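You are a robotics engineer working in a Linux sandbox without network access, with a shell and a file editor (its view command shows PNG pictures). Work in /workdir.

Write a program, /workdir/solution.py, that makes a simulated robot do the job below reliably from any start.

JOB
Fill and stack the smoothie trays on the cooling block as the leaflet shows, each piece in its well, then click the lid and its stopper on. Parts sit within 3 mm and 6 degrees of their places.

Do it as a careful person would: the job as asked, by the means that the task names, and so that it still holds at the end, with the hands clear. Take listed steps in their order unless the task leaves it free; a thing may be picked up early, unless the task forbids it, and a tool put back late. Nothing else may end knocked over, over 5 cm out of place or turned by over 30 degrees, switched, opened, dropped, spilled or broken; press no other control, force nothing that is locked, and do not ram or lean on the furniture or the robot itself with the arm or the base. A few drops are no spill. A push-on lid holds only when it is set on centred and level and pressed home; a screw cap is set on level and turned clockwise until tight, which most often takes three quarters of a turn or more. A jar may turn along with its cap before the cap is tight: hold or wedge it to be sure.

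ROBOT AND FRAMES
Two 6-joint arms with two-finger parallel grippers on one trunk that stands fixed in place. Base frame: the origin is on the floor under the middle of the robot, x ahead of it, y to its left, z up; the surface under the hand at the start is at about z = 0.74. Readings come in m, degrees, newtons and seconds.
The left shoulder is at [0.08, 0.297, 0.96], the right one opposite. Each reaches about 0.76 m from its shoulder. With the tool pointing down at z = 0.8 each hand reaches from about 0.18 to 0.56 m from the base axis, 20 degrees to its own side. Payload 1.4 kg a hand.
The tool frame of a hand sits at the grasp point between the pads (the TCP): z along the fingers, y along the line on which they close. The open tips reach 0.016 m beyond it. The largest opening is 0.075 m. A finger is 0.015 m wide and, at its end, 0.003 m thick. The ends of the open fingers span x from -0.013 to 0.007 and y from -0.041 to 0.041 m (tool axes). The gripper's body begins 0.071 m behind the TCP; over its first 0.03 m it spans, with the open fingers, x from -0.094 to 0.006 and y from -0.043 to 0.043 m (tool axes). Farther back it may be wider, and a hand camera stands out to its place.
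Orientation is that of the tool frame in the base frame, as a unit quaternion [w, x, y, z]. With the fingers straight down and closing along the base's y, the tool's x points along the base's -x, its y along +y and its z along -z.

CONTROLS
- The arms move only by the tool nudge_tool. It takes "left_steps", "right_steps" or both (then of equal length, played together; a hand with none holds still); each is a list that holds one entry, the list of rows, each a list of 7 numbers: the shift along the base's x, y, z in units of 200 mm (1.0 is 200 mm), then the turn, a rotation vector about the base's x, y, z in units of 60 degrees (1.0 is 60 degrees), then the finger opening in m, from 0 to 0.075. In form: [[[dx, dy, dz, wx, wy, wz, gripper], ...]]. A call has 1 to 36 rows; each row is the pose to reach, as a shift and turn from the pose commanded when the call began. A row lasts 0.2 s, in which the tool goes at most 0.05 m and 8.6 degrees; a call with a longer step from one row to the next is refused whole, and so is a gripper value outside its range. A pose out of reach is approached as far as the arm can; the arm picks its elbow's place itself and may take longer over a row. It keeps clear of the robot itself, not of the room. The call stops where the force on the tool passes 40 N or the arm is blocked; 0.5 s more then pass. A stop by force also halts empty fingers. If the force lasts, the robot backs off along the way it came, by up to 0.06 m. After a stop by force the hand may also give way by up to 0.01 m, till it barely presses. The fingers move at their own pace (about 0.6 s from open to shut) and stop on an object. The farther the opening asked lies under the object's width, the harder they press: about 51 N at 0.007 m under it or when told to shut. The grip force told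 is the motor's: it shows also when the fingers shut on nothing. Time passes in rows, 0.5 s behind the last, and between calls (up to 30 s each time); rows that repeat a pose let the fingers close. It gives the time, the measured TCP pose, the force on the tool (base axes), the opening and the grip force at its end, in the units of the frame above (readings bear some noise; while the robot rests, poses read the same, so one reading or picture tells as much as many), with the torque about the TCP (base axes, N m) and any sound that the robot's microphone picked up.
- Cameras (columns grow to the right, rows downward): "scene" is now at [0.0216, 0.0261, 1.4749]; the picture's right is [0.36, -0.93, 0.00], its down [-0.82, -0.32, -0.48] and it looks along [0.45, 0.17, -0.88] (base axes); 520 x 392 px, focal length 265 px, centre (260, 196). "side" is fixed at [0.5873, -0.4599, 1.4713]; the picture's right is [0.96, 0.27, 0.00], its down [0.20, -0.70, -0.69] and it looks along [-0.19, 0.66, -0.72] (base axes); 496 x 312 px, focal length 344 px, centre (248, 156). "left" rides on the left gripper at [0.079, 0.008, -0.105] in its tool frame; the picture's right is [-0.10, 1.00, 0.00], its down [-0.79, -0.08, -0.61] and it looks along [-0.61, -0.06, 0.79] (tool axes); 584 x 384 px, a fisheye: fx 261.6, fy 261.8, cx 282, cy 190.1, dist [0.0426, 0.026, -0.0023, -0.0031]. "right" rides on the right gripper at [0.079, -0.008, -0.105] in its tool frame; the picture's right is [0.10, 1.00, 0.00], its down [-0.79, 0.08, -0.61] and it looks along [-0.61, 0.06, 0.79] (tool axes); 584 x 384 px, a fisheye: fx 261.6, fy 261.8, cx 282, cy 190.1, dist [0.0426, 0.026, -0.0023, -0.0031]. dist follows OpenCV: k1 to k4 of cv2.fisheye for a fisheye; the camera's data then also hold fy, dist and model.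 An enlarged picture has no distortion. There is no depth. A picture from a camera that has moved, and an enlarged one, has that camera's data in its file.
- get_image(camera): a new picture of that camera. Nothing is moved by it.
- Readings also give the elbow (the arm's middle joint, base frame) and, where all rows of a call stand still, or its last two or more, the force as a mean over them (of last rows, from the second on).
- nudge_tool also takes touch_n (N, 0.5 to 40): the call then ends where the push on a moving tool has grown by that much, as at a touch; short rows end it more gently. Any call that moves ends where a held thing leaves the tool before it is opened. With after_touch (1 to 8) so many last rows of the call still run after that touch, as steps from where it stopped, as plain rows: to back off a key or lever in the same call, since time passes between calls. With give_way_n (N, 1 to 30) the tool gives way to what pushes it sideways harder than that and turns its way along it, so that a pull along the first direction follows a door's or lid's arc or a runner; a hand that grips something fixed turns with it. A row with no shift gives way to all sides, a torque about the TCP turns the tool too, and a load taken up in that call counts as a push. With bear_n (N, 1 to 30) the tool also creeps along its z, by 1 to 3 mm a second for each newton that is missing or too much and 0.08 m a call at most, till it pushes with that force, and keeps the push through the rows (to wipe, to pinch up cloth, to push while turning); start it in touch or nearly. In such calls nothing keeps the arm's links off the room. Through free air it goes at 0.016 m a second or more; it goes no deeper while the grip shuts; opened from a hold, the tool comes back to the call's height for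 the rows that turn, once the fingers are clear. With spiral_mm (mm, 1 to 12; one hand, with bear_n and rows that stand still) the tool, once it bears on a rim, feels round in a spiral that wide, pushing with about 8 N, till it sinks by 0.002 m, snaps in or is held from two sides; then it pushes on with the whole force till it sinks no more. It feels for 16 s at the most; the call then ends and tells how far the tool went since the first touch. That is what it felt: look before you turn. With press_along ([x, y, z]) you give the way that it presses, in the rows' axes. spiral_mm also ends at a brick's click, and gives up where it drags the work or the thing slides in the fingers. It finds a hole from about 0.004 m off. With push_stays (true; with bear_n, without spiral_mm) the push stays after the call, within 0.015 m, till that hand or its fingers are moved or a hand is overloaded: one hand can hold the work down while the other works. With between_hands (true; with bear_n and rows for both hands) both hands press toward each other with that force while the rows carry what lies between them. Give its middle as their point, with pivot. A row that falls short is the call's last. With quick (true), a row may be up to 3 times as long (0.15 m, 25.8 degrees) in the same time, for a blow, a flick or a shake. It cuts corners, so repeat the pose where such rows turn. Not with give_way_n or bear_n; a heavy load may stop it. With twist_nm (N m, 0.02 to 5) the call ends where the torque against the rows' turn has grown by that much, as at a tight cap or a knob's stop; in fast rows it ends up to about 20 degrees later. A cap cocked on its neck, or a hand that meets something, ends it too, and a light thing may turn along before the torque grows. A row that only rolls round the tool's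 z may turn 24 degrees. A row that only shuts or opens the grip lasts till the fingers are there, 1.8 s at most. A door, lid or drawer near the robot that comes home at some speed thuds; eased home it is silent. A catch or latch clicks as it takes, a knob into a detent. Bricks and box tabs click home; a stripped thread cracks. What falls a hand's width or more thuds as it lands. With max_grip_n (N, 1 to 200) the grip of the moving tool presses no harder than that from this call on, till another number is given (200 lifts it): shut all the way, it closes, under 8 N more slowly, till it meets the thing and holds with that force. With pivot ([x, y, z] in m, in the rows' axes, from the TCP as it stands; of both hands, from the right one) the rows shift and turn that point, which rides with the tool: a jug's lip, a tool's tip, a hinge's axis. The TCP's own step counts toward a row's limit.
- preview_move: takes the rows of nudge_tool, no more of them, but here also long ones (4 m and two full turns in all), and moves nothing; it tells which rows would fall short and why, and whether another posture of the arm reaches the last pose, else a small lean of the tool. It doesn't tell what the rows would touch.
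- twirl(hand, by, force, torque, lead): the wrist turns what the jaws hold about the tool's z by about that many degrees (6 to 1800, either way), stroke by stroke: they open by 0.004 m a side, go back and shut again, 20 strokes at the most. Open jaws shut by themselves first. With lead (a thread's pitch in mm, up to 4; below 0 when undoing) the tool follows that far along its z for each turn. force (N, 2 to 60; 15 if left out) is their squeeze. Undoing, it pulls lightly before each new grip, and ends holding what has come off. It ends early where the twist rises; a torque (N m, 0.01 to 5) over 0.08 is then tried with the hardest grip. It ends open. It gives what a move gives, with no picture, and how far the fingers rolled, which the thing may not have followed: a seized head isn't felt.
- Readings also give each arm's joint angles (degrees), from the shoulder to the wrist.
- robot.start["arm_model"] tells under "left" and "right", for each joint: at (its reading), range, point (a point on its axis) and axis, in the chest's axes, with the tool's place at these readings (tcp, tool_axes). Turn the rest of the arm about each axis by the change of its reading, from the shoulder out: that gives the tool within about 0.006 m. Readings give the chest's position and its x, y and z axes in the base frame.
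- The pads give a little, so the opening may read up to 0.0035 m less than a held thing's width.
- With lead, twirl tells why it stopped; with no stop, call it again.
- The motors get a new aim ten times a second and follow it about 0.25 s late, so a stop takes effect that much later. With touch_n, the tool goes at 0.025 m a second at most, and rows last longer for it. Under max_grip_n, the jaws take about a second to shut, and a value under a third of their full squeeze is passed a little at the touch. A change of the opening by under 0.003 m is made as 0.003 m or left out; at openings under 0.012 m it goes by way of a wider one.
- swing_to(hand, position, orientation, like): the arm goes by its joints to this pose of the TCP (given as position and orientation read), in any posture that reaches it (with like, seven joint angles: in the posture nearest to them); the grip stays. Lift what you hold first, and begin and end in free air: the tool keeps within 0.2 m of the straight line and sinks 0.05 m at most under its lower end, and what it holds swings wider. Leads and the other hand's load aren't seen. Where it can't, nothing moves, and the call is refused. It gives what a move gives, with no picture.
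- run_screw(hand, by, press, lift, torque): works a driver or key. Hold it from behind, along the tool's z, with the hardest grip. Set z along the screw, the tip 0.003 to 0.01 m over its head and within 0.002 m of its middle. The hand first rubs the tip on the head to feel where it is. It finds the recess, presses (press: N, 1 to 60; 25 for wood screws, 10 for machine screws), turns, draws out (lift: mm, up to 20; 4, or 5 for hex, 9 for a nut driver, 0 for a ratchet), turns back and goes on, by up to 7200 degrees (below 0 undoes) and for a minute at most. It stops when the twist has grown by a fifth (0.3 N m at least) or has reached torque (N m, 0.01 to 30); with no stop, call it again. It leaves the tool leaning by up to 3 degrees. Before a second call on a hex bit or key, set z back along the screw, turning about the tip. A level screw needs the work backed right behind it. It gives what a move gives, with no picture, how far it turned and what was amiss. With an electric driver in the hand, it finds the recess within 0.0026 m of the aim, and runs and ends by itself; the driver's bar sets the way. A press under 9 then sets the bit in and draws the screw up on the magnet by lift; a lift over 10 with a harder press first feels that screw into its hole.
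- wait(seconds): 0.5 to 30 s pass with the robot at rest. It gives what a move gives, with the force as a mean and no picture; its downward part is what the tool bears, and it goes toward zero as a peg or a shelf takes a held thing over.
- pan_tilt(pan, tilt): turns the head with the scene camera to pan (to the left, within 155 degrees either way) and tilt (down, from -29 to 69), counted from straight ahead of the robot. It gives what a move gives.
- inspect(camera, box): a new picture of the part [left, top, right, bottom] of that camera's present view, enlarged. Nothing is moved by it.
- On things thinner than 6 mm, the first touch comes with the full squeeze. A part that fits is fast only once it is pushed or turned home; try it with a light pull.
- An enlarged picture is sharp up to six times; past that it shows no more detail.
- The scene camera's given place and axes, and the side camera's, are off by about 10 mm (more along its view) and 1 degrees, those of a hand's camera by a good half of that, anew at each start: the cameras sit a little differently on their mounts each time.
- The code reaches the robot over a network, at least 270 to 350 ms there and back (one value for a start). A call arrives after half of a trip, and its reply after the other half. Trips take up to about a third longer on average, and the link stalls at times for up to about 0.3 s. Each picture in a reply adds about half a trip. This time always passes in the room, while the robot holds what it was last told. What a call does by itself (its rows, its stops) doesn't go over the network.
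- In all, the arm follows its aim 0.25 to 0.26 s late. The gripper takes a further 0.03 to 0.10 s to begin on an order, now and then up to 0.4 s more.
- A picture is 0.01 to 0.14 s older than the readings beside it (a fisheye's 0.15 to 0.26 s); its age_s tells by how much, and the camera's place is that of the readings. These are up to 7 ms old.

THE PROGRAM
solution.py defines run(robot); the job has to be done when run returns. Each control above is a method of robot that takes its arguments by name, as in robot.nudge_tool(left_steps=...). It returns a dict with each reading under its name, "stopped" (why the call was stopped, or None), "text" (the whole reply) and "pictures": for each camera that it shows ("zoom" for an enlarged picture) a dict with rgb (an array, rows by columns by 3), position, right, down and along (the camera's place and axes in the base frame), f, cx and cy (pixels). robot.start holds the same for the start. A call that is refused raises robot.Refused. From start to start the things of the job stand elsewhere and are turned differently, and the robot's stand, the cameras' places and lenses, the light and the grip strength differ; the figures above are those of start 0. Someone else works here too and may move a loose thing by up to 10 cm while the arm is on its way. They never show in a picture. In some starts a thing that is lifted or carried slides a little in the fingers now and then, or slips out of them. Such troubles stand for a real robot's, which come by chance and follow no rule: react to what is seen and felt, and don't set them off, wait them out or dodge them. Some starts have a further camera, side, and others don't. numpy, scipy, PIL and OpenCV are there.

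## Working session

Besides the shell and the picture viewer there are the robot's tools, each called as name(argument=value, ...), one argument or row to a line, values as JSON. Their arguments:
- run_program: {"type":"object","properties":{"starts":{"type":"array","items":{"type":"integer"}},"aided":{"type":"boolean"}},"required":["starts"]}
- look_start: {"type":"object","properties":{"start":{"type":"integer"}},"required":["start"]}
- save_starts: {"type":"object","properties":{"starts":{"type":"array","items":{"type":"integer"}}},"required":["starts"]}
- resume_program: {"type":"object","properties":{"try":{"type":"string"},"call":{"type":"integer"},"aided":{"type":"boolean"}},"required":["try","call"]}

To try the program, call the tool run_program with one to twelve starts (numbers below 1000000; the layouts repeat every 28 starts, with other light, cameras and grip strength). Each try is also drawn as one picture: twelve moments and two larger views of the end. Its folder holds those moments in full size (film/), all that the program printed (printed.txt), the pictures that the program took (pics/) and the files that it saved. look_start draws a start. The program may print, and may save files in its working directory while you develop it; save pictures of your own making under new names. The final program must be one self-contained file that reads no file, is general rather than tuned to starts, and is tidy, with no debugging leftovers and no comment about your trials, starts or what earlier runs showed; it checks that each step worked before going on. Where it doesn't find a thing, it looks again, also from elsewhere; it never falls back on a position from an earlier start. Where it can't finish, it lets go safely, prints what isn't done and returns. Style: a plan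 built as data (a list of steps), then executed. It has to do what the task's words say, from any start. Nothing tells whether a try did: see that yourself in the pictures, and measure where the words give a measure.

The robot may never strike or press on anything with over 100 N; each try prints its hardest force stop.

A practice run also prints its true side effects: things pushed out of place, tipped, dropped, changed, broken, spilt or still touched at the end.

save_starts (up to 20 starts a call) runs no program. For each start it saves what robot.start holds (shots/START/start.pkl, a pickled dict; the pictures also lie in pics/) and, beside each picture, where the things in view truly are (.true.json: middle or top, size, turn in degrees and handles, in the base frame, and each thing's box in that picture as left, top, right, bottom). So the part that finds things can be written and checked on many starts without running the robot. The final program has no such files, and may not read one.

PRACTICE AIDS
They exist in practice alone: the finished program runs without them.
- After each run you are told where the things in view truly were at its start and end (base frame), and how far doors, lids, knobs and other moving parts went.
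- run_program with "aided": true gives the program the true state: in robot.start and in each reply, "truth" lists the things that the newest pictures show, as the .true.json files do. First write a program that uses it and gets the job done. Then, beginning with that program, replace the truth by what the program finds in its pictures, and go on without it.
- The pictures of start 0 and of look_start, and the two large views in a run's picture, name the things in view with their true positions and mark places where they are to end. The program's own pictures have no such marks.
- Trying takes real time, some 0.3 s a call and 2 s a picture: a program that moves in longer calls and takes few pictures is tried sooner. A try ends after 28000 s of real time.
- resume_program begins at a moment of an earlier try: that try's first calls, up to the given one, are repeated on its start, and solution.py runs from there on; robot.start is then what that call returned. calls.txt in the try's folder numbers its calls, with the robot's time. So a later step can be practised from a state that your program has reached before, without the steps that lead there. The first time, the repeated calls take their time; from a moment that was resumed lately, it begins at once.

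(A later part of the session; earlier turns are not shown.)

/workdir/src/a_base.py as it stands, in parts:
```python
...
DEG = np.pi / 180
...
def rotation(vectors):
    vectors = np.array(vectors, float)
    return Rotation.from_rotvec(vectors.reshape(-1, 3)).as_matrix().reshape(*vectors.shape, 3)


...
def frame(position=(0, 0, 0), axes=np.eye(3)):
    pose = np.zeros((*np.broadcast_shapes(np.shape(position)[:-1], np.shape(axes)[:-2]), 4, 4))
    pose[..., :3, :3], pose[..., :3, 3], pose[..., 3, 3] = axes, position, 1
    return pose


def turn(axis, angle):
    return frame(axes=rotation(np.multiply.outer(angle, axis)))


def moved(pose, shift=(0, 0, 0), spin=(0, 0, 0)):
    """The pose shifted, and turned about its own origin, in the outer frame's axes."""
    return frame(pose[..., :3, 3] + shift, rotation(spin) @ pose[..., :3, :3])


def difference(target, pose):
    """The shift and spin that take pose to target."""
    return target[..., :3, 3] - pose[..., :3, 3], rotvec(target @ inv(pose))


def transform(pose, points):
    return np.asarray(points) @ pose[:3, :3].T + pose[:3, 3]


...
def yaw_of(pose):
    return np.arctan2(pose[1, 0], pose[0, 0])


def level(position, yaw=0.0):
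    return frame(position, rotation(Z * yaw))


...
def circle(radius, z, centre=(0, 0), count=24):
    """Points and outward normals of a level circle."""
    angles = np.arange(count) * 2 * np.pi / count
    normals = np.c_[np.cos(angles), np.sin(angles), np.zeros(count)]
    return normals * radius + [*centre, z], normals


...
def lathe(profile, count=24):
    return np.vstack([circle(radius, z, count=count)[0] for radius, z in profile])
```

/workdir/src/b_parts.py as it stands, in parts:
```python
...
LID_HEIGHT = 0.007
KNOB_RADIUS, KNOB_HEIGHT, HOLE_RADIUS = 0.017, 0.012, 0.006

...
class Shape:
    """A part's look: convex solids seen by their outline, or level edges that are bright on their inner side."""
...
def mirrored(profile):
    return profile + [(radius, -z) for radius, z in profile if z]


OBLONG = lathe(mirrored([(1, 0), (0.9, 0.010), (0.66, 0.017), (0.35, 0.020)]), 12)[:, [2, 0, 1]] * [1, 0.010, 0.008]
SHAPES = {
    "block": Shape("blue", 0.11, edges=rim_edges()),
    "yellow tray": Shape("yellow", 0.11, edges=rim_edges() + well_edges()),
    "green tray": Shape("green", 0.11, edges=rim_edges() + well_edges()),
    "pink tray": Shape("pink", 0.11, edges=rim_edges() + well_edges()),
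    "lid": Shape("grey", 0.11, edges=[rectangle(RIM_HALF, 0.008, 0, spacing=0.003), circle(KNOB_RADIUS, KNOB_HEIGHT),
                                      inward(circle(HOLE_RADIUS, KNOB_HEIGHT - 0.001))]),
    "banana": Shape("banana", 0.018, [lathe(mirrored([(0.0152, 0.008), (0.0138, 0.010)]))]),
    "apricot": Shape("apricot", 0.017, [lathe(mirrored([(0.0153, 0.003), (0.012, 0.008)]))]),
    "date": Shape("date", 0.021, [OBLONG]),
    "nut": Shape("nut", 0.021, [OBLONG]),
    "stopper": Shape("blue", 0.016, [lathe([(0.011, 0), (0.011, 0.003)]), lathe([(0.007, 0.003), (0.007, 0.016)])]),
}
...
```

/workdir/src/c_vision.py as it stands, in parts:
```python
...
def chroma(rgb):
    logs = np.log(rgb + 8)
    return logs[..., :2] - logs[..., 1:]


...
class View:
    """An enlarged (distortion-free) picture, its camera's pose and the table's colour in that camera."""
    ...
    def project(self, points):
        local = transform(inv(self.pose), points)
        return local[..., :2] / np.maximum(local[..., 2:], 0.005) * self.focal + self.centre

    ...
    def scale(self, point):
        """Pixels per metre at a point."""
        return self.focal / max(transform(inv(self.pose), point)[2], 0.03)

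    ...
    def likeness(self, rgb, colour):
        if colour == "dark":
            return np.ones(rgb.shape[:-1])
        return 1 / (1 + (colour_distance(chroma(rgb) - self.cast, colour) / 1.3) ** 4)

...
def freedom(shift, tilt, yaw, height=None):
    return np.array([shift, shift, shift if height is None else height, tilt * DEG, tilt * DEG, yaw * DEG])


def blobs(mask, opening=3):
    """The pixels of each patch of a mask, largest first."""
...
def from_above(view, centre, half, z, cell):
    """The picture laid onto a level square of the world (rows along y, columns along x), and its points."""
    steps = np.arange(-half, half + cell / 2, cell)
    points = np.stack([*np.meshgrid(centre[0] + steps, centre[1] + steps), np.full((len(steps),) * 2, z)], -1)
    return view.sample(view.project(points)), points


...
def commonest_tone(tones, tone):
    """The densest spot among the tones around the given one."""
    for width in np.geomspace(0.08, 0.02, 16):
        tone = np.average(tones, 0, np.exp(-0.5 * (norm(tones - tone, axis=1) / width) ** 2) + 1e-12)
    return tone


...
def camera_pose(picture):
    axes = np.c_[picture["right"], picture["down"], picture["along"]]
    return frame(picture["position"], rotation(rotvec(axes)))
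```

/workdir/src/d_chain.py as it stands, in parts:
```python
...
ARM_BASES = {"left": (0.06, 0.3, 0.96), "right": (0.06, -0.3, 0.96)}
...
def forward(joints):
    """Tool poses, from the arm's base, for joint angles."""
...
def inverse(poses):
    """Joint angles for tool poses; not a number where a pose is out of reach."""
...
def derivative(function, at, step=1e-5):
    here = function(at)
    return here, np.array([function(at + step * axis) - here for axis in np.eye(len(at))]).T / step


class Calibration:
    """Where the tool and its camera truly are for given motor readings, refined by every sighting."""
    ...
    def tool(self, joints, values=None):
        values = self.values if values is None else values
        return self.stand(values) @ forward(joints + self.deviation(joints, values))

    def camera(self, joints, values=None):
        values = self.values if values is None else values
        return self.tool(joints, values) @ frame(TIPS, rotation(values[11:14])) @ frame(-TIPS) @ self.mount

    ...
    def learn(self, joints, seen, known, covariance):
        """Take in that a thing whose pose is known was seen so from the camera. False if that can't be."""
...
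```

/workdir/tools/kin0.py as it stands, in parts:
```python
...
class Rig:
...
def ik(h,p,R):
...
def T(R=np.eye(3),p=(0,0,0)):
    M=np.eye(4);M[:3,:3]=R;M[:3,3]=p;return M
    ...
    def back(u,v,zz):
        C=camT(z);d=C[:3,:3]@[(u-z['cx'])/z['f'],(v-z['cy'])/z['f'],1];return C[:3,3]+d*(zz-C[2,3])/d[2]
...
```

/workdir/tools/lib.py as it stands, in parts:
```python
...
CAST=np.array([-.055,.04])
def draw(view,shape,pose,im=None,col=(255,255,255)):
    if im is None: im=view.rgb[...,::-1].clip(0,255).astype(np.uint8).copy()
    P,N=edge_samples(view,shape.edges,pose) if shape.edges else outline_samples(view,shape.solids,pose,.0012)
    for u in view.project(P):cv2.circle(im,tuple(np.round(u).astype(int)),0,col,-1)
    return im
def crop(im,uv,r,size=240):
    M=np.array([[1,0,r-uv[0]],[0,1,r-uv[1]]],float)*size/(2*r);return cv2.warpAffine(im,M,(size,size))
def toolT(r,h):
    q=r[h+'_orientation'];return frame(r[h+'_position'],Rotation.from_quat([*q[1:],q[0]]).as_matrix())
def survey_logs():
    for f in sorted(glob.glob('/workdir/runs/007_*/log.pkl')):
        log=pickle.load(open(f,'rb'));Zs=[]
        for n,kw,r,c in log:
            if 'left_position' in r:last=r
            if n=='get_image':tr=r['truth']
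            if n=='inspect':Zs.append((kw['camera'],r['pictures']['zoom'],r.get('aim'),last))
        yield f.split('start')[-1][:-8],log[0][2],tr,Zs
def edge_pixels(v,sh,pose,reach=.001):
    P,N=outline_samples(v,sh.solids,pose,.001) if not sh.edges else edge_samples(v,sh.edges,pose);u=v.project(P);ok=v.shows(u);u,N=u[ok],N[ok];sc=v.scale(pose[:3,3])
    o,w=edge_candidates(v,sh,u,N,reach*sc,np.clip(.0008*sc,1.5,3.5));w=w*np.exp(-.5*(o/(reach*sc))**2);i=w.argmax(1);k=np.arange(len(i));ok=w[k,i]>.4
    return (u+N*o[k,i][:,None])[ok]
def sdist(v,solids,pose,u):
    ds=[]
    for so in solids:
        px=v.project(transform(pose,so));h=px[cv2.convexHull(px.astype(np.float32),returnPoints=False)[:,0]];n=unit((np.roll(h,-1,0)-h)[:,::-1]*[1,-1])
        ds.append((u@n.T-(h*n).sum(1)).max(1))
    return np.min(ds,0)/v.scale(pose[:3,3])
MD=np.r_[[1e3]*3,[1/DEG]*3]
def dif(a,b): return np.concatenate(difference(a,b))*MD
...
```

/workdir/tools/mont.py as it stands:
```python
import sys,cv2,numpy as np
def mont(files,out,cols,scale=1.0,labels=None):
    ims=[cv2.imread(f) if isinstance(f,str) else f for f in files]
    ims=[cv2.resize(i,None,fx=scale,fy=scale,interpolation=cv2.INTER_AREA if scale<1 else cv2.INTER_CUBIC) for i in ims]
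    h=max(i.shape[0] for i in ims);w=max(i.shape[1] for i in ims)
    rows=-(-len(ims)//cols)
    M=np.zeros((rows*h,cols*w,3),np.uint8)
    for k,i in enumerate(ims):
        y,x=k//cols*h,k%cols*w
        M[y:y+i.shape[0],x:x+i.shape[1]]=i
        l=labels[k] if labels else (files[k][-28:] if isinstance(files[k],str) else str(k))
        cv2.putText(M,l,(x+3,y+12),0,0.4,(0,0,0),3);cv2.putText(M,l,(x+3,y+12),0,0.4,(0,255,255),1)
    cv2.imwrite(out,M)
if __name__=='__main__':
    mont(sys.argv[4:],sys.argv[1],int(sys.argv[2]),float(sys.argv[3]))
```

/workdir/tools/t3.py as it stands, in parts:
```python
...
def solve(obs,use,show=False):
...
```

View /workdir/v/a.png

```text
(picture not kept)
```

```bash
cd /workdir && tools/r <<'E'
from lib import *
def jq(l): a=np.array(l[4]);return np.array([-a[0],a[1],a[3],a[4],a[5]-90,-a[6]])*DEG
R=[]
for s in (9,4):
    L=pickle.load(open(f'runs/011_start{s}/log.pkl','rb'))
    for a,b in zip(L,L[1:]):
        if type(b[0])==int:R.append(((jq(b)-jq(a))/DEG,(b[2]-a[2])/DEG,(b[2]-jq(b))/DEG,[b[0]]*6))
d,da,lag,po=np.moveaxis(np.array(R),1,0);res=np.full(d.shape,np.nan)
for j in range(6):
    k=abs(d[:,j])>.35;F=np.c_[np.ones(k.sum()),np.sign(d[k,j])];c=np.linalg.lstsq(F,lag[k,j],rcond=None)[0];res[k,j]=lag[k,j]-F@c;o=f'{j} n={k.sum()} {c} sd {np.nanstd(res[:,j]):.2f}'
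    for nm,G in(('daim',da),('moved',d)):
        F2=np.c_[F,G[k]];c=np.linalg.lstsq(F2,lag[k,j],rcond=None)[0];o+=f' | {nm} {c[1:]} {np.std(lag[k,j]-F2@c):.2f}'
    print(o)
print(np.ma.corrcoef(np.ma.masked_invalid(res.T)).round(1))
E
```

```text
0 n=173 [-0.    0.34] sd 0.12 | daim [ 0.31  0.04  0.01  0.    0.   -0.01  0.  ] 0.11 | moved [ 0.41 -0.08  0.02  0.01  0.   -0.02  0.01] 0.11
1 n=66 [-0.18  1.07] sd 0.53 | daim [ 0.73 -0.09  0.14  0.08 -0.01 -0.01 -0.02] 0.46 | moved [ 1.18 -0.24 -0.04  0.23 -0.02  0.02 -0.02] 0.45
2 n=194 [-0.12  0.78] sd 0.41 | daim [ 0.85 -0.03 -0.02 -0.03 -0.02 -0.01  0.03] 0.40 | moved [ 1.04 -0.04 -0.03 -0.19 -0.01 -0.02  0.04] 0.38
3 n=237 [-0.04  0.73] sd 0.29 | daim [ 0.59 -0.01  0.01  0.01  0.06  0.01 -0.02] 0.28 | moved [ 0.72 -0.01 -0.02  0.02  0.01  0.02 -0.02] 0.28
4 n=223 [0.03 0.72] sd 0.14 | daim [ 0.67  0.02 -0.    0.   -0.    0.02 -0.  ] 0.14 | moved [ 0.72  0.03 -0.01  0.01 -0.    0.   -0.  ] 0.14
5 n=166 [0.02 0.69] sd 0.17 | daim [ 0.64 -0.01  0.01 -0.   -0.   -0.    0.02] 0.17 | moved [ 0.75 -0.03  0.02 -0.   -0.    0.   -0.04] 0.17
[[1.0 0.0 0.1 -0.1 -0.3 0.6]
 [0.0 1.0 -0.7 0.7 0.1 0.2]
 [0.1 -0.7 1.0 -0.7 -0.1 0.1]
 [-0.1 0.7 -0.7 1.0 -0.0 -0.1]
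 [-0.3 0.1 -0.1 -0.0 1.0 -0.2]
 [0.6 0.2 0.1 -0.1 -0.2 1.0]]
```

```bash
cd /workdir && tools/r <<'E'
from lib import *
def jq(l): a=np.array(l[4]);return np.array([-a[0],a[1],a[3],a[4],a[5]-90,-a[6]])*DEG
band=np.array([.34,1.07,.78,.73,.72,.69]);mid=np.array([0,-.18,-.12,-.04,.03,.02]);ims=[];RR=[]
for s in (9,4):
    L=pickle.load(open(f'runs/011_start{s}/log.pkl','rb'));R=[];F=[];E=[]
    for a,b in zip(L,L[1:]):
        if type(b[0])==int:
            d=(jq(b)-jq(a))/DEG;r=(b[2]-jq(b))/DEG-mid-band*np.sign(d);r[abs(d)<.35]=np.nan;R.append(r)
            _,J=derivative(lambda q:dif(forward(q),forward(b[2])),b[2]);J*=DEG;c=dif(forward(b[2]),forward(a[2]));e=dif(forward(a[1]),forward(a[2]));Ji=inv(J)
            F.append(np.c_[Ji[:,:3]@c[:3],Ji[:,3:]@c[3:],Ji[:,:3]@e[:3],Ji[:,3:]@e[3:],[norm(c[:3])]*6]);E.append(norm(Ji[:,:3],axis=1))
    R=np.array(R);F=np.array(F);E=np.array(E);RR.append(R)
    for j in (0,2,3,5):
        k=np.isfinite(R[:,j]);c=np.linalg.lstsq(F[k,j,:4],R[k,j],rcond=None)[0];m=np.ma.masked_invalid(R[:,j]);sm=F[:,j,4]<np.median(F[k,j,4])
        print(s,j,'coef',c,'sd',R[k,j].std().round(2),(R[k,j]-F[k,j,:4]@c).std().round(2),'auto',[round(float(np.ma.corrcoef(m[n:],m[:-n])[0,1]),2) for n in(1,2,3)],'mm-equiv',(R[k,j]/E[k,j]).std().round(2),'small/large',R[k&sm,j].std().round(2),R[k&~sm,j].std().round(2),np.median(F[k,j,4]).round())
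print([round(float(np.ma.corrcoef(np.ma.masked_invalid(RR[0][:,j]),np.ma.masked_invalid(RR[1][:,j]))[0,1]),2) for j in range(6)])
E
```

```text
9 0 coef [ 0.02  0.08  0.01 -0.04] sd 0.13 0.11 auto [0.15, 0.2, 0.28] mm-equiv 0.8 small/large 0.13 0.12 17.0
9 2 coef [ 0.05  0.07 -0.16 -0.17] sd 0.36 0.33 auto [0.21, 0.25, 0.34] mm-equiv 0.84 small/large 0.33 0.37 19.0
9 3 coef [ 0.04  0.05 -0.11 -0.07] sd 0.29 0.27 auto [0.17, 0.03, 0.08] mm-equiv 1.0 small/large 0.26 0.32 16.0
9 5 coef [-0.01 -0.02  0.09  0.07] sd 0.16 0.15 auto [0.42, 0.37, 0.12] mm-equiv 1.12 small/large 0.16 0.16 16.0
4 0 coef [-0.02 -0.01 -0.04 -0.07] sd 0.11 0.1 auto [0.08, 0.0, 0.35] mm-equiv 0.77 small/large 0.1 0.11 17.0
4 2 coef [ 0.05  0.07 -0.23 -0.26] sd 0.45 0.41 auto [0.48, 0.34, 0.29] mm-equiv 0.87 small/large 0.35 0.53 18.0
4 3 coef [ 0.   -0.   -0.17 -0.1 ] sd 0.29 0.27 auto [0.33, 0.11, 0.08] mm-equiv 1.02 small/large 0.3 0.27 16.0
4 5 coef [ 0.04  0.03 -0.15 -0.05] sd 0.19 0.17 auto [0.36, 0.29, 0.24] mm-equiv 1.35 small/large 0.17 0.21 16.0
[0.13, 0.66, -0.13, -0.13, 0.14, 0.1]
```

```bash
cd /workdir
tools/r <<'E'
from lib import *
import kin0
for s in (3,9):
  log=pickle.load(open(f'runs/008_start{s}/log.pkl','rb'))
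  for h in('left','right'):
    B=frame(ARM_BASES[h]);R=[];D=[]
    for n,k,r,c in log:
        if n=='nudge_tool' and h+'_steps' in k:
            q=inverse(inv(B)@toolT(r,h));_,J=derivative(lambda x:np.concatenate(difference(forward(x),forward(q))),q)
            R.append((J.T@np.r_[r[h+'_contact_force'],r[h+'_torque']],kin0.ik(h,*c[h][:2])-q));a=np.array(r[h+'_joint angles']);m=1 if h=='left' else -1
            D.append(np.array([-m*a[0],a[1],a[3],a[4],m*(a[5]-90),-m*a[6]])-q/DEG)
    t,l=np.moveaxis(np.array(R),1,0);print(s,h,'kp',-(t*l).sum(0)/(l*l).sum(0),'corr',np.array([np.corrcoef(t[:,j],l[:,j])[0,1] for j in range(6)]),'sign check',np.std(D,0))
print(log[0][2]['arm_model']['left']['range'],log[0][2]['arm_model']['right']['range'])
E
```

```text
3 left kp [ 30.3   -5.65  48.84 -12.32   4.37   1.37] corr [-0.41  0.37 -0.87  0.38 -0.45 -0.27] sign check [0.04 0.05 0.08 0.08 0.05 0.06]
3 right kp [  1.64  -6.91  47.02 -11.     1.     1.49] corr [-0.05  0.35 -0.81  0.3  -0.13 -0.31] sign check [0.04 0.07 0.12 0.11 0.06 0.06]
9 left kp [24.51 -4.19 49.1  -9.37  3.38  1.36] corr [-0.32  0.26 -0.78  0.27 -0.4  -0.25] sign check [0.04 0.06 0.09 0.08 0.05 0.05]
9 right kp [42.52  3.81 53.55 -9.3   3.13  1.59] corr [-0.54 -0.12 -0.86  0.29 -0.34 -0.35] sign check [0.04 0.05 0.09 0.08 0.06 0.06]
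[[-148.0, 173.0], [-88.0, 118.0], [0.0, 0.0], [2.0, 175.0], [-88.0, 88.0], [2.0, 178.0], [-118.0, 118.0]] [[-148.0, 173.0], [-88.0, 118.0], [0.0, 0.0], [2.0, 175.0], [-88.0, 88.0], [2.0, 178.0], [-118.0, 118.0]]
```

```bash
cd /workdir && tools/r <<'E'
from lib import *
import kin0
for s in (3,9):
  log=pickle.load(open(f'runs/008_start{s}/log.pkl','rb'))
  for h in('left','right'):
    B=frame(ARM_BASES[h]);A=[];F=[]
    for n,k,r,c in log:
        if n=='nudge_tool' and h+'_steps' in k and k[h+'_steps'][0][-1]==k[h+'_steps'][0][-2:][0]:
            q=inverse(inv(B)@toolT(r,h));_,J=derivative(lambda x:np.concatenate(difference(forward(x),forward(q))),q)
            A.append(-inv(J.T)*(kin0.ik(h,*c[h][:2])-q));F.append(np.r_[r[h+'_contact_force'],r[h+'_torque']])
    A=np.array(A);F=np.array(F)
    for sl in(slice(0,3),slice(3,6)):
        a=A[:,sl].reshape(-1,6);f=F[:,sl].ravel();c=np.linalg.lstsq(a,f,rcond=None)[0];print(s,h,c,f.std().round(2),(f-a@c).std().round(2))
E
```

```text
3 left [ 12.74  11.89  14.69   1.65 -10.14   1.45] 1.5 0.95
3 left [ 1.13 -0.22 -0.45  1.22  2.36  2.2 ] 0.04 0.02
3 right [14.59 17.83 12.43 -4.73 13.84  1.  ] 2.01 1.25
3 right [ 1.13  0.14 -0.3   1.33  1.77  1.52] 0.04 0.02
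9 left [17.63 14.51 16.7  -8.58 -4.92  5.25] 1.7 1.07
9 left [-1.99 -0.17  0.42  0.93  2.6   2.41] 0.04 0.02
9 right [  9.92  14.76  13.69   2.31 -12.85   0.42] 2.0 0.88
9 right [-0.5  -0.44 -0.02  1.32  2.65  2.75] 0.05 0.02
```

```bash
cd /workdir && cat > tools/t5.py <<'E'
# calibrated close-up views of the 007 survey -> /tmp/close.pkl
from lib import *
D=pickle.load(open('/tmp/obs2.pkl','rb'));out=[]
KIND={'banana':'banana','large':'date','dried':'apricot','brazil':'nut'}
for s,start,tr,Zs in survey_logs():
    obs,sc=D[int(s)];ks=[k for k in sc if k!='lid' and not(s=='27' and k[0]=='y')]
    e=lambda x:np.concatenate([dif(frame(x[:3],rotation(x[3:]))@sc[k][0].pose,sc[k][1]) for k in ks]);x=least_squares(e,np.zeros(6)).x;W=frame(x[:3],rotation(x[3:]))
    R=[o for o in obs if o['h']=='right'];c=Calibration(ARM_BASES['right'],R[0]['mount']);ok=[]
    p=Zs[7][1];ov=View(Zs[0][1],W@camera_pose(p),CAST);cast=commonest_tone(chroma(from_above(ov,(.55,.1),.3,.74,.01)[0]).reshape(-1,2),CAST)
    L=W@sc['lid'][0].pose;L=fit([View(p,ov.pose,cast)],SHAPES['lid'],level((*L[:2,3],.757),yaw_of(L)),freedom(.01,.01,3,1e-5),.004).pose
    lash=np.array([.18,.09,0,0,.08,.05])*DEG;play=lambda q,qc:q-lash*np.tanh((qc-q)/(.2*DEG))
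    for o in R:ok.append(c.learn(play(o['q'],o['qc']),o['M'],L if o['k']=='lid' else W@sc[o['k']][0].pose,np.diag(freedom(.0008,.2,.2)**2)))
    for cam,p,aim,last in Zs[25:35]:
        t=[t for t in tr if np.allclose(t['centre'],aim)];q=inverse(inv(c.base)@toolT(last,'right'))
        out.append(dict(s=s,p=p,C=c.camera(q),tool=c.tool(q),cast=R[0]['cast'],aim=aim if t else transform(W,aim),t=t[0] if t else None,kind=KIND[t[0]['name'].split()[0]] if t else 'stopper'))
    print(s,ok,end=' ')
pickle.dump(out,open('/tmp/close.pkl','wb'))
ims=[]
for kind,n in(('nut',6),('apricot',3),('banana',3),('stopper',12)):
    for o in [o for o in out if o['kind']==kind][::2 if kind=='stopper' else 1][:n]:
        v=View(o['p'],o['C'],o['cast']);im=crop(o['p']['rgb'][...,::-1],v.project(o['aim']),v.scale(o['aim'])*.024,280);ims.append((im*(130/im.mean())).clip(0,255).astype(np.uint8))
mont(ims,'v/a.png',6)
# knob: radial/height scan of edge strength
acc=np.zeros((60,120));n=0
for s,(obs,sc) in D.items():
  for o in [o for o in obs if o['k']=='lid'][:6]:
    v=View(o['p'],inv(o['M']),o['cast']);g=v.rgb.sum(-1);G=np.hypot(*np.gradient(np.log(g+30))).astype(np.float32);a=np.arange(48)*np.pi/24
    z,r,t=np.meshgrid(np.arange(60)*.00025+.005,np.arange(120)*.0002,a,indexing='ij');u=v.project(np.stack([r*np.cos(t),r*np.sin(t),z],-1)).astype(np.float32)
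    acc+=np.log(cv2.remap(G,u.reshape(-1,48,2),None,1)+.002).mean(1).reshape(60,120);n+=1
pk=np.argwhere((acc==ndimage.maximum_filter(acc,5)));print([(5+i*.25,round(j*.2,1),round(acc[i,j]/n,2)) for i,j in sorted(pk.tolist(),key=lambda p:-acc[tuple(p)])[:5]])
E
tools/r tools/t5.py
```

```text
1 [True, True, True] 10 [True, True, True] 11 [True, True, True] 12 [True, True, True] 15 [True, True, True] 2 [True, True, True] 21 [True, True, True] 23 [True, True, True] 26 [True, True, True] 27 [True, True, True] 7 [True, False, False] 8 [True, True, True] [(13.25, 6.2, np.float64(-1.44)), (8.5, 0.0, np.float64(-2.8)), (18.25, 0.8, np.float64(-3.0)), (13.0, 19.0, np.float64(-3.22)), (14.5, 18.0, np.float64(-3.71))]
```

View /workdir/v/a.png

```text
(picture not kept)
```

```bash
cd /workdir && cat >> tools/lib.py <<'E'
def bundle(solids,d,colour,items,fr,sd=3,its=4):
    """items: list of (view,pose); each view gets its own pose within fr. d in mm."""
    d=np.array(d,float);d0=d.copy();poses=[p for v,p in items]
    for it in range(its):
        sh=Shape(colour,.02,solids(d));F=[fit([v],sh,p,fr,.004) for v,p in items];poses=[f.pose for f in F];U=[edge_pixels(v,sh,p,.001) for (v,_),p in zip(items,poses)]
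        for _ in range(3):
            H=np.eye(len(d))/sd**2;g=(d-d0)/sd**2;RR=[];back=[]
            for (v,p0),p,u in zip(items,poses,U):
                r,J=derivative(lambda x:sdist(v,solids(d+x[6:]*1e3),moved(p,x[:3],x[3:6]),u)/.0002,np.zeros(6+len(d)),2e-5);J[:,6:]/=1e3;w=.3/(1+r*r)
                A=J.T@(J*w[:,None]);b=J.T@(w*r);A[:6,:6]+=np.diag(fr**-2);b[:6]+=dif(p,p0)/MD/fr**2;Ai=inv(A[:6,:6]);K=A[6:,:6]@Ai
                H=H+A[6:,6:]-K@A[:6,6:];g=g+b[6:]-K@b[:6];RR.append(r);back.append((Ai@b[:6],K.T))
            st=-np.linalg.solve(H,g);d=d+st;poses=[moved(p,*(-a-K@st).reshape(2,3)) for p,(a,K) in zip(poses,back)]
    E=np.array([dif(p,p0) for p,(v,p0) in zip(poses,items)]);print(colour,len(items),d,'res',(np.median(abs(np.concatenate(RR)))*.2).round(3),'sup',np.percentile([f.support for f in F],[10,50]),'shift',E.mean(0)[:3],E.std(0)[:3]);return d,poses
E
cat > /tmp/a.py <<'E'
from lib import *
C=pickle.load(open('/tmp/close.pkl','rb'));ims=[]
def items(kind,roll=False):
    o=[(View(o['p'],o['C'],o['cast']),o) for o in C if o['kind']==kind and (o['t'] is None or o['t']['tilt']<2 or o['t']['tilt']>178)]
    return [(v,level(o['aim'],o['t']['yaw']*DEG if o['t'] else 0)) for v,o in o]
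def show(it,sol,col,poses):
    for (v,_),p in list(zip(it,poses))[:6]:ims.append(crop(draw(v,Shape(col,.02,sol),p,col=(0,255,0)),v.project(p[:3,3]),v.scale(p[:3,3])*.026,270))
print({k:[o['t']['tilt'] for o in C[::2] if o['kind']==k] for k in('nut','date','apricot','banana')},[(o['t']['size'],o['t']['foot_top_z'],o['t']['centre'][2]) for o in C[::2] if o['t'] and o['t']['tilt']>60 and o['t']['tilt']<120][:8])
def oblong(d):
    ring=np.array([(a*y,b*z) for y,z in(d[0:2],d[2:4],d[4:6]) for a in(1,-1) for b in(1,-1)])
    return [np.array([(sg*x,*(r*k/10)) for x,k in((0,10),d[6:8],d[8:10],d[10:12]) for sg in(1,-1) for r in ring])/1e3]
d0=[10,.5,8,5,3.2,8,10,9.3,17,6.6,20,3.5]
for k in('nut','date'):
    it=items(k)
    for o in C:
        if o['kind']==k and o['t']['tilt'] in(64,116):
            v=View(o['p'],o['C'],o['cast']);it.append((v,max((level(o['aim'],o['t']['yaw']*DEG)@turn(X,a*DEG) for a in(64,-64)),key=lambda p:fit([v],Shape(k,.02,oblong(np.array(d0))),p,freedom(.001,.2,1),.003).support)))
    d,P=bundle(oblong,d0,k,it,freedom(.001,.3,1,.0007));
    if k=='nut':show(it,oblong(d),k,P)
lens=lambda d:[transform(turn(Z,d[6]*.1),lathe(mirrored([tuple(d[0:2]),tuple(d[2:4]),tuple(d[4:6])]),10))/1e3]
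it=items('apricot')
for a in(0,3.14):d,P=bundle(lens,[15.7,1,14.5,5,11,8,a],'apricot',it,freedom(.001,.3,1,.0007))
show(it,lens(d),'apricot',P)
ban=lambda d:[lathe(mirrored([tuple(d[0:2]),tuple(d[2:4])]))/1e3]
it=items('banana');d,P=bundle(ban,[15.2,8,13.8,10],'banana',it,freedom(.001,.3,1,.0007));show(it,ban(d),'banana',P)
sto=lambda d:[lathe([(d[0],0),(d[0],d[1]),(d[2],d[1]+2)])/1e3,lathe([(d[2],3),(d[3],d[4]-.8),(d[3]-.8,d[4])])/1e3]
it=items('stopper');d=np.array([10.2,2,7,7,18])
for _ in range(3):
    it2=[]
    for (a,p),(b,_) in zip(it[::2],it[1::2]):
        p=fit([a,b],Shape('blue',.016,sto(d)),moved(p,-.01*Z),freedom(.008,.1,.1),.01,.0005).pose;it2+=[(a,p),(b,p)]
    d,P=bundle(sto,d,'blue',it2,freedom(.001,.3,.1,.0007),its=2)
print([round(p[2,3]*1e3,1) for v,p in it2[::2]]);show(it,sto(d),'blue',P)
mont(ims,'v/a.png',6)
E
time tools/r /tmp/a.py | sed 's/np.float64//g'
```

```text
{'nut': [36, 0, 64, 0, 0, 116, 0, 64, 0], 'date': [0, 116, 64, 0, 0], 'apricot': [38, 0, 0, 0, 22, 28, 0, 24, 28, 0, 36], 'banana': [0, 101, 0, 0, 25, 0, 0, 24, 0, 25, 0, 0, 0, 101, 0, 27, 101, 101, 0, 0, 0, 79, 0]} [([0.031, 0.031, 0.02], [0.732, 0.778], 0.755), ([0.04, 0.02, 0.016], [0.736, 0.762], 0.749), ([0.04, 0.02, 0.016], [0.736, 0.762], 0.749), ([0.031, 0.031, 0.02], [0.732, 0.778], 0.755), ([0.04, 0.02, 0.016], [0.736, 0.762], 0.749), ([0.04, 0.02, 0.016], [0.736, 0.762], 0.749), ([0.031, 0.031, 0.02], [0.733, 0.777], 0.755), ([0.031, 0.031, 0.02], [0.736, 0.774], 0.755)]
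nut 16 [10.09  0.97  9.36  2.6   1.99  8.47 13.36  8.52 15.32  7.71 20.05  3.93] res 0.045 sup [0.5  0.72] shift [-0.17  0.75  0.11] [1.43 1.47 0.66]
date 10 [ 9.7   1.76  8.82  3.71  4.28  8.01 13.8   8.39 15.84  7.23 19.94  3.86] res 0.105 sup [0.02 0.66] shift [-0.87  0.75 -0.09] [0.78 0.92 0.39]
apricot 10 [15.42  1.4  14.77  3.88 11.    8.   -0.03] res 0.221 sup [0.21 0.53] shift [-1.52  0.16 -0.32] [1.11 0.79 0.28]
apricot 10 [15.75  0.1  14.72  3.76 11.    8.    2.88] res 0.193 sup [0.41 0.63] shift [-1.58  0.2  -0.35] [1.37 0.83 0.42]
banana 28 [14.87  7.55 13.1  10.18] res 0.16 sup [0.17 0.41] shift [-0.75  0.38 -0.11] [1.26 1.33 0.44]
blue 24 [10.92  2.68  7.08  6.93 15.92] res 0.051 sup [0.37 0.53] shift [0.31 0.22 0.17] [0.89 0.78 0.53]
blue 24 [10.81  3.17  7.02  6.87 15.74] res 0.04 sup [0.4 0.7] shift [ 0.07  0.22 -0.02] [1.23 0.68 0.62]
blue 24 [10.78  3.21  7.12  6.84 15.74] res 0.036 sup [0.46 0.71] shift [-0.45  0.34 -0.12] [1.04 0.43 0.39]
[(758.1), (760.8), (755.8), (759.2), (759.4), (763.3), (758.2), (759.6), (759.8), (757.6), (755.3), (759.4)]
real	0m12.845s
user	0m12.157s
sys	0m0.526s
```

View /workdir/v/a.png

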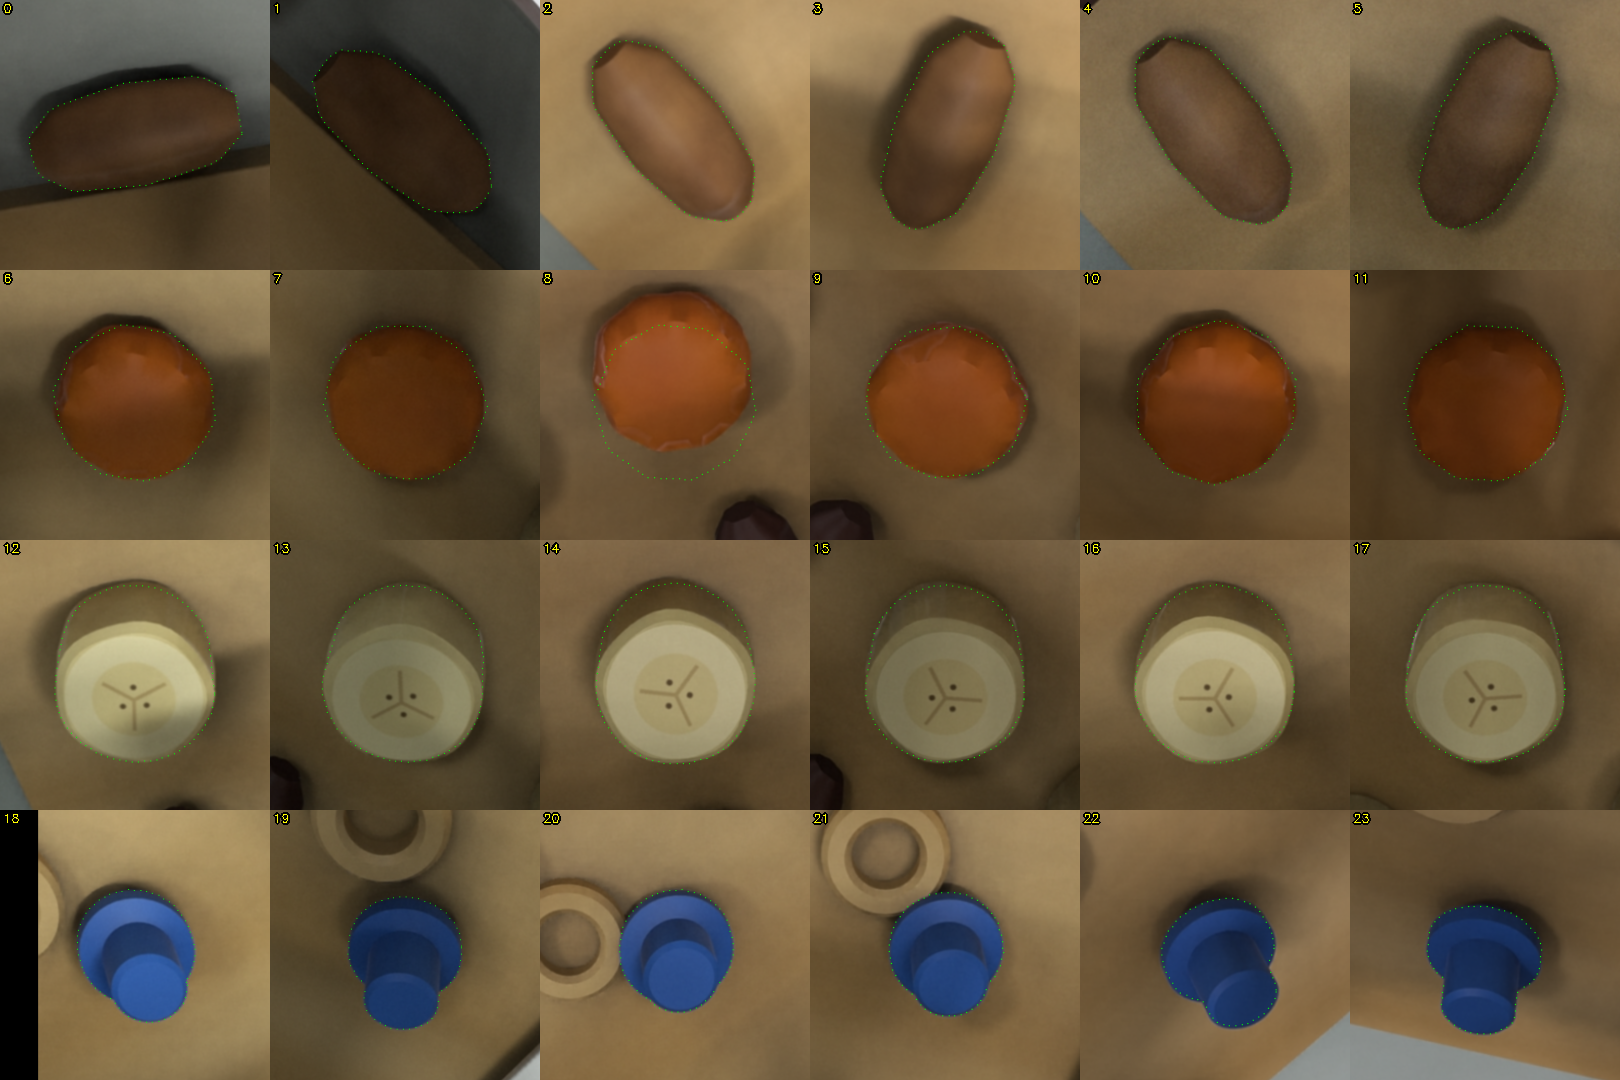

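```bash
cd /workdir && tools/r <<'E'
s=open('src/b_parts.py').read()
s=s.replace("KNOB_RADIUS, KNOB_HEIGHT, HOLE_RADIUS = 0.017, 0.012, 0.006","KNOB_RADIUS, KNOB_HEIGHT, HOLE_RADIUS = 0.019, 0.014, 0.0062")
s=s.replace("circle(KNOB_RADIUS, KNOB_HEIGHT),","circle(KNOB_RADIUS, KNOB_HEIGHT - 0.001),").replace("circle(HOLE_RADIUS, KNOB_HEIGHT - 0.001)","circle(HOLE_RADIUS, KNOB_HEIGHT - 0.0008)")
a=s.index("OBLONG =");b=s.index("SHAPES =")
s=s[:a]+'''OBLONG = np.array([(x, size * side * y, size * z) for side in (1, -1)
                   for size, x in mirrored([(1, 0), (0.96, 0.006), (0.82, 0.0146), (0.39, 0.020)])
                   for y, z in mirrored([(0.010, 0.0005), (0.0072, 0.0055), (0.003, 0.008)])])
'''+s[b:]
s=s.replace("[(0.0152, 0.008), (0.0138, 0.010)]","[(0.0149, 0.0077), (0.0132, 0.010)]").replace("[(0.0153, 0.003), (0.012, 0.008)]","[(0.0152, 0.001), (0.0145, 0.0038), (0.011, 0.008)]")
s=s.replace("[lathe([(0.011, 0), (0.011, 0.003)]), lathe([(0.007, 0.003), (0.007, 0.016)])]","[lathe([(0.0108, 0), (0.0108, 0.0032), (0.0071, 0.0052)]),\n                                     lathe([(0.0071, 0.003), (0.0068, 0.015), (0.006, 0.0157)])]")
open('src/b_parts.py','w').write(s)
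E
tools/r <<'E'
from lib import *
D=pickle.load(open('/tmp/obs2.pkl','rb'));ims=[];lab=[];SC={}
for fn in sorted(glob.glob('runs/00[78]_*/log.pkl')):
    s=int(fn.split('start')[1][:-8]);log=pickle.load(open(fn,'rb'));P=[r['pictures']['zoom'] for n,_,r,_ in log if n=='inspect'][:8];g=[r for n,_,r,_ in log if n=='get_image'][0]
    obs,sc=D[s];ks=[k for k in sc if k!='lid' and not(s==27 and k[0]=='y')]
    e=lambda x:np.concatenate([dif(frame(x[:3],rotation(x[3:]))@sc[k][0].pose,sc[k][1]) for k in ks]);x=least_squares(e,np.zeros(6)).x;W=frame(x[:3],rotation(x[3:]))
    ov=View(g['pictures']['scene'],W@camera_pose(P[0]),CAST);ov.cast=commonest_tone(chroma(from_above(ov,(.55,.1),.3,.74,.01)[0]).reshape(-1,2),CAST)
    SC[s]=dict(full=g['pictures']['scene'],P=P,C=ov.pose,cast=ov.cast,tr=g['truth'],big={k:W@sc[k][0].pose for k in sc})
    v=View(P[0],ov.pose,ov.cast);rgb,pts=from_above(v,(.5,.2),.62,.75,.002);m=v.likeness(cv2.GaussianBlur(rgb,(0,0),1),'wood')>.5;o=''
    for b in blobs(m,3)[:2]:
        c,wh,a=cv2.minAreaRect(pts[b[:,1],b[:,0],:2].astype(np.float32));o+=f' {np.round(np.r_[c,wh]*1e3)} {a:.0f}'
    print(s,o,'lid',SC[s]['big']['lid'][:2,3])
    if s in(1,6,9,11,13,26):
        im=ov.rgb[...,::-1].astype(np.uint8).copy()
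        for x in np.arange(.2,1,.1):
            for y in np.arange(-.4,.9,.1):cv2.circle(im,tuple(ov.project(np.array([x,y,.74])).round().astype(int)),1,(0,0,255),-1)
        ims.append(im);lab.append(str(s))
pickle.dump(SC,open('/tmp/scenes.pkl','wb'));mont(ims,'v/a.png',3,1.1,lab)
E
```

```text
1  [449.  20. 330. 288.] 0 [431. 582. 319. 371.] 3 lid [0.54 0.06]
10  [398. -82. 328. 292.] 0 [386. 564. 212. 316.] 90 lid [ 0.49 -0.04]
11  [546. -81. 290. 335.] 89 [542. 447. 294. 320.] 90 lid [ 0.64 -0.04]
12  [400.  19. 336. 290.] 0 [296. 472. 182. 155.] 89 lid [0.49 0.06]
15  [ 441. -179.  342.  286.] -0 [443. 360. 318. 308.] 0 lid [ 0.54 -0.14]
2  [499. -80. 288. 330.] 90 [476. 459. 236. 450.] 59 lid [ 0.59 -0.04]
21  [448. -79. 290. 328.] 90 [439. 486. 319. 370.] 1 lid [ 0.54 -0.04]
23  [446. -78. 292. 332.] 90 [443. 488. 368. 318.] 90 lid [ 0.54 -0.04]
26  [399. -80. 288. 330.] 90 [394. 488. 368. 316.] 90 lid [ 0.49 -0.04]
27  [ 497. -128.  288.  330.] 90 [497. 439. 326. 370.] -0 lid [ 0.59 -0.09]
7  [497. -29. 330. 290.] 0 [494. 538. 320. 368.] 0 lid [0.59 0.01]
8  [397.  20. 288. 334.] 90 [394. 590. 376. 320.] 90 lid [0.49 0.06]
13  [499. -80. 288. 330.] 90 [493. 419. 230. 318.] 90 lid [ 0.65 -0.08]
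3  [448. -80. 288. 332.] 90 [445. 488. 322. 368.] 0 lid [ 0.54 -0.04]
4  [ 497. -130.  330.  288.] 0 [493. 438. 318. 368.] -0 lid [ 0.59 -0.09]
6  [ 398. -131.  286.  328.] 90 [370. 423. 366. 316.] 90 lid [ 0.49 -0.09]
9  [498. -27. 294. 328.] 90 [493. 539. 318. 370.] 0 lid [0.59 0.01]
```

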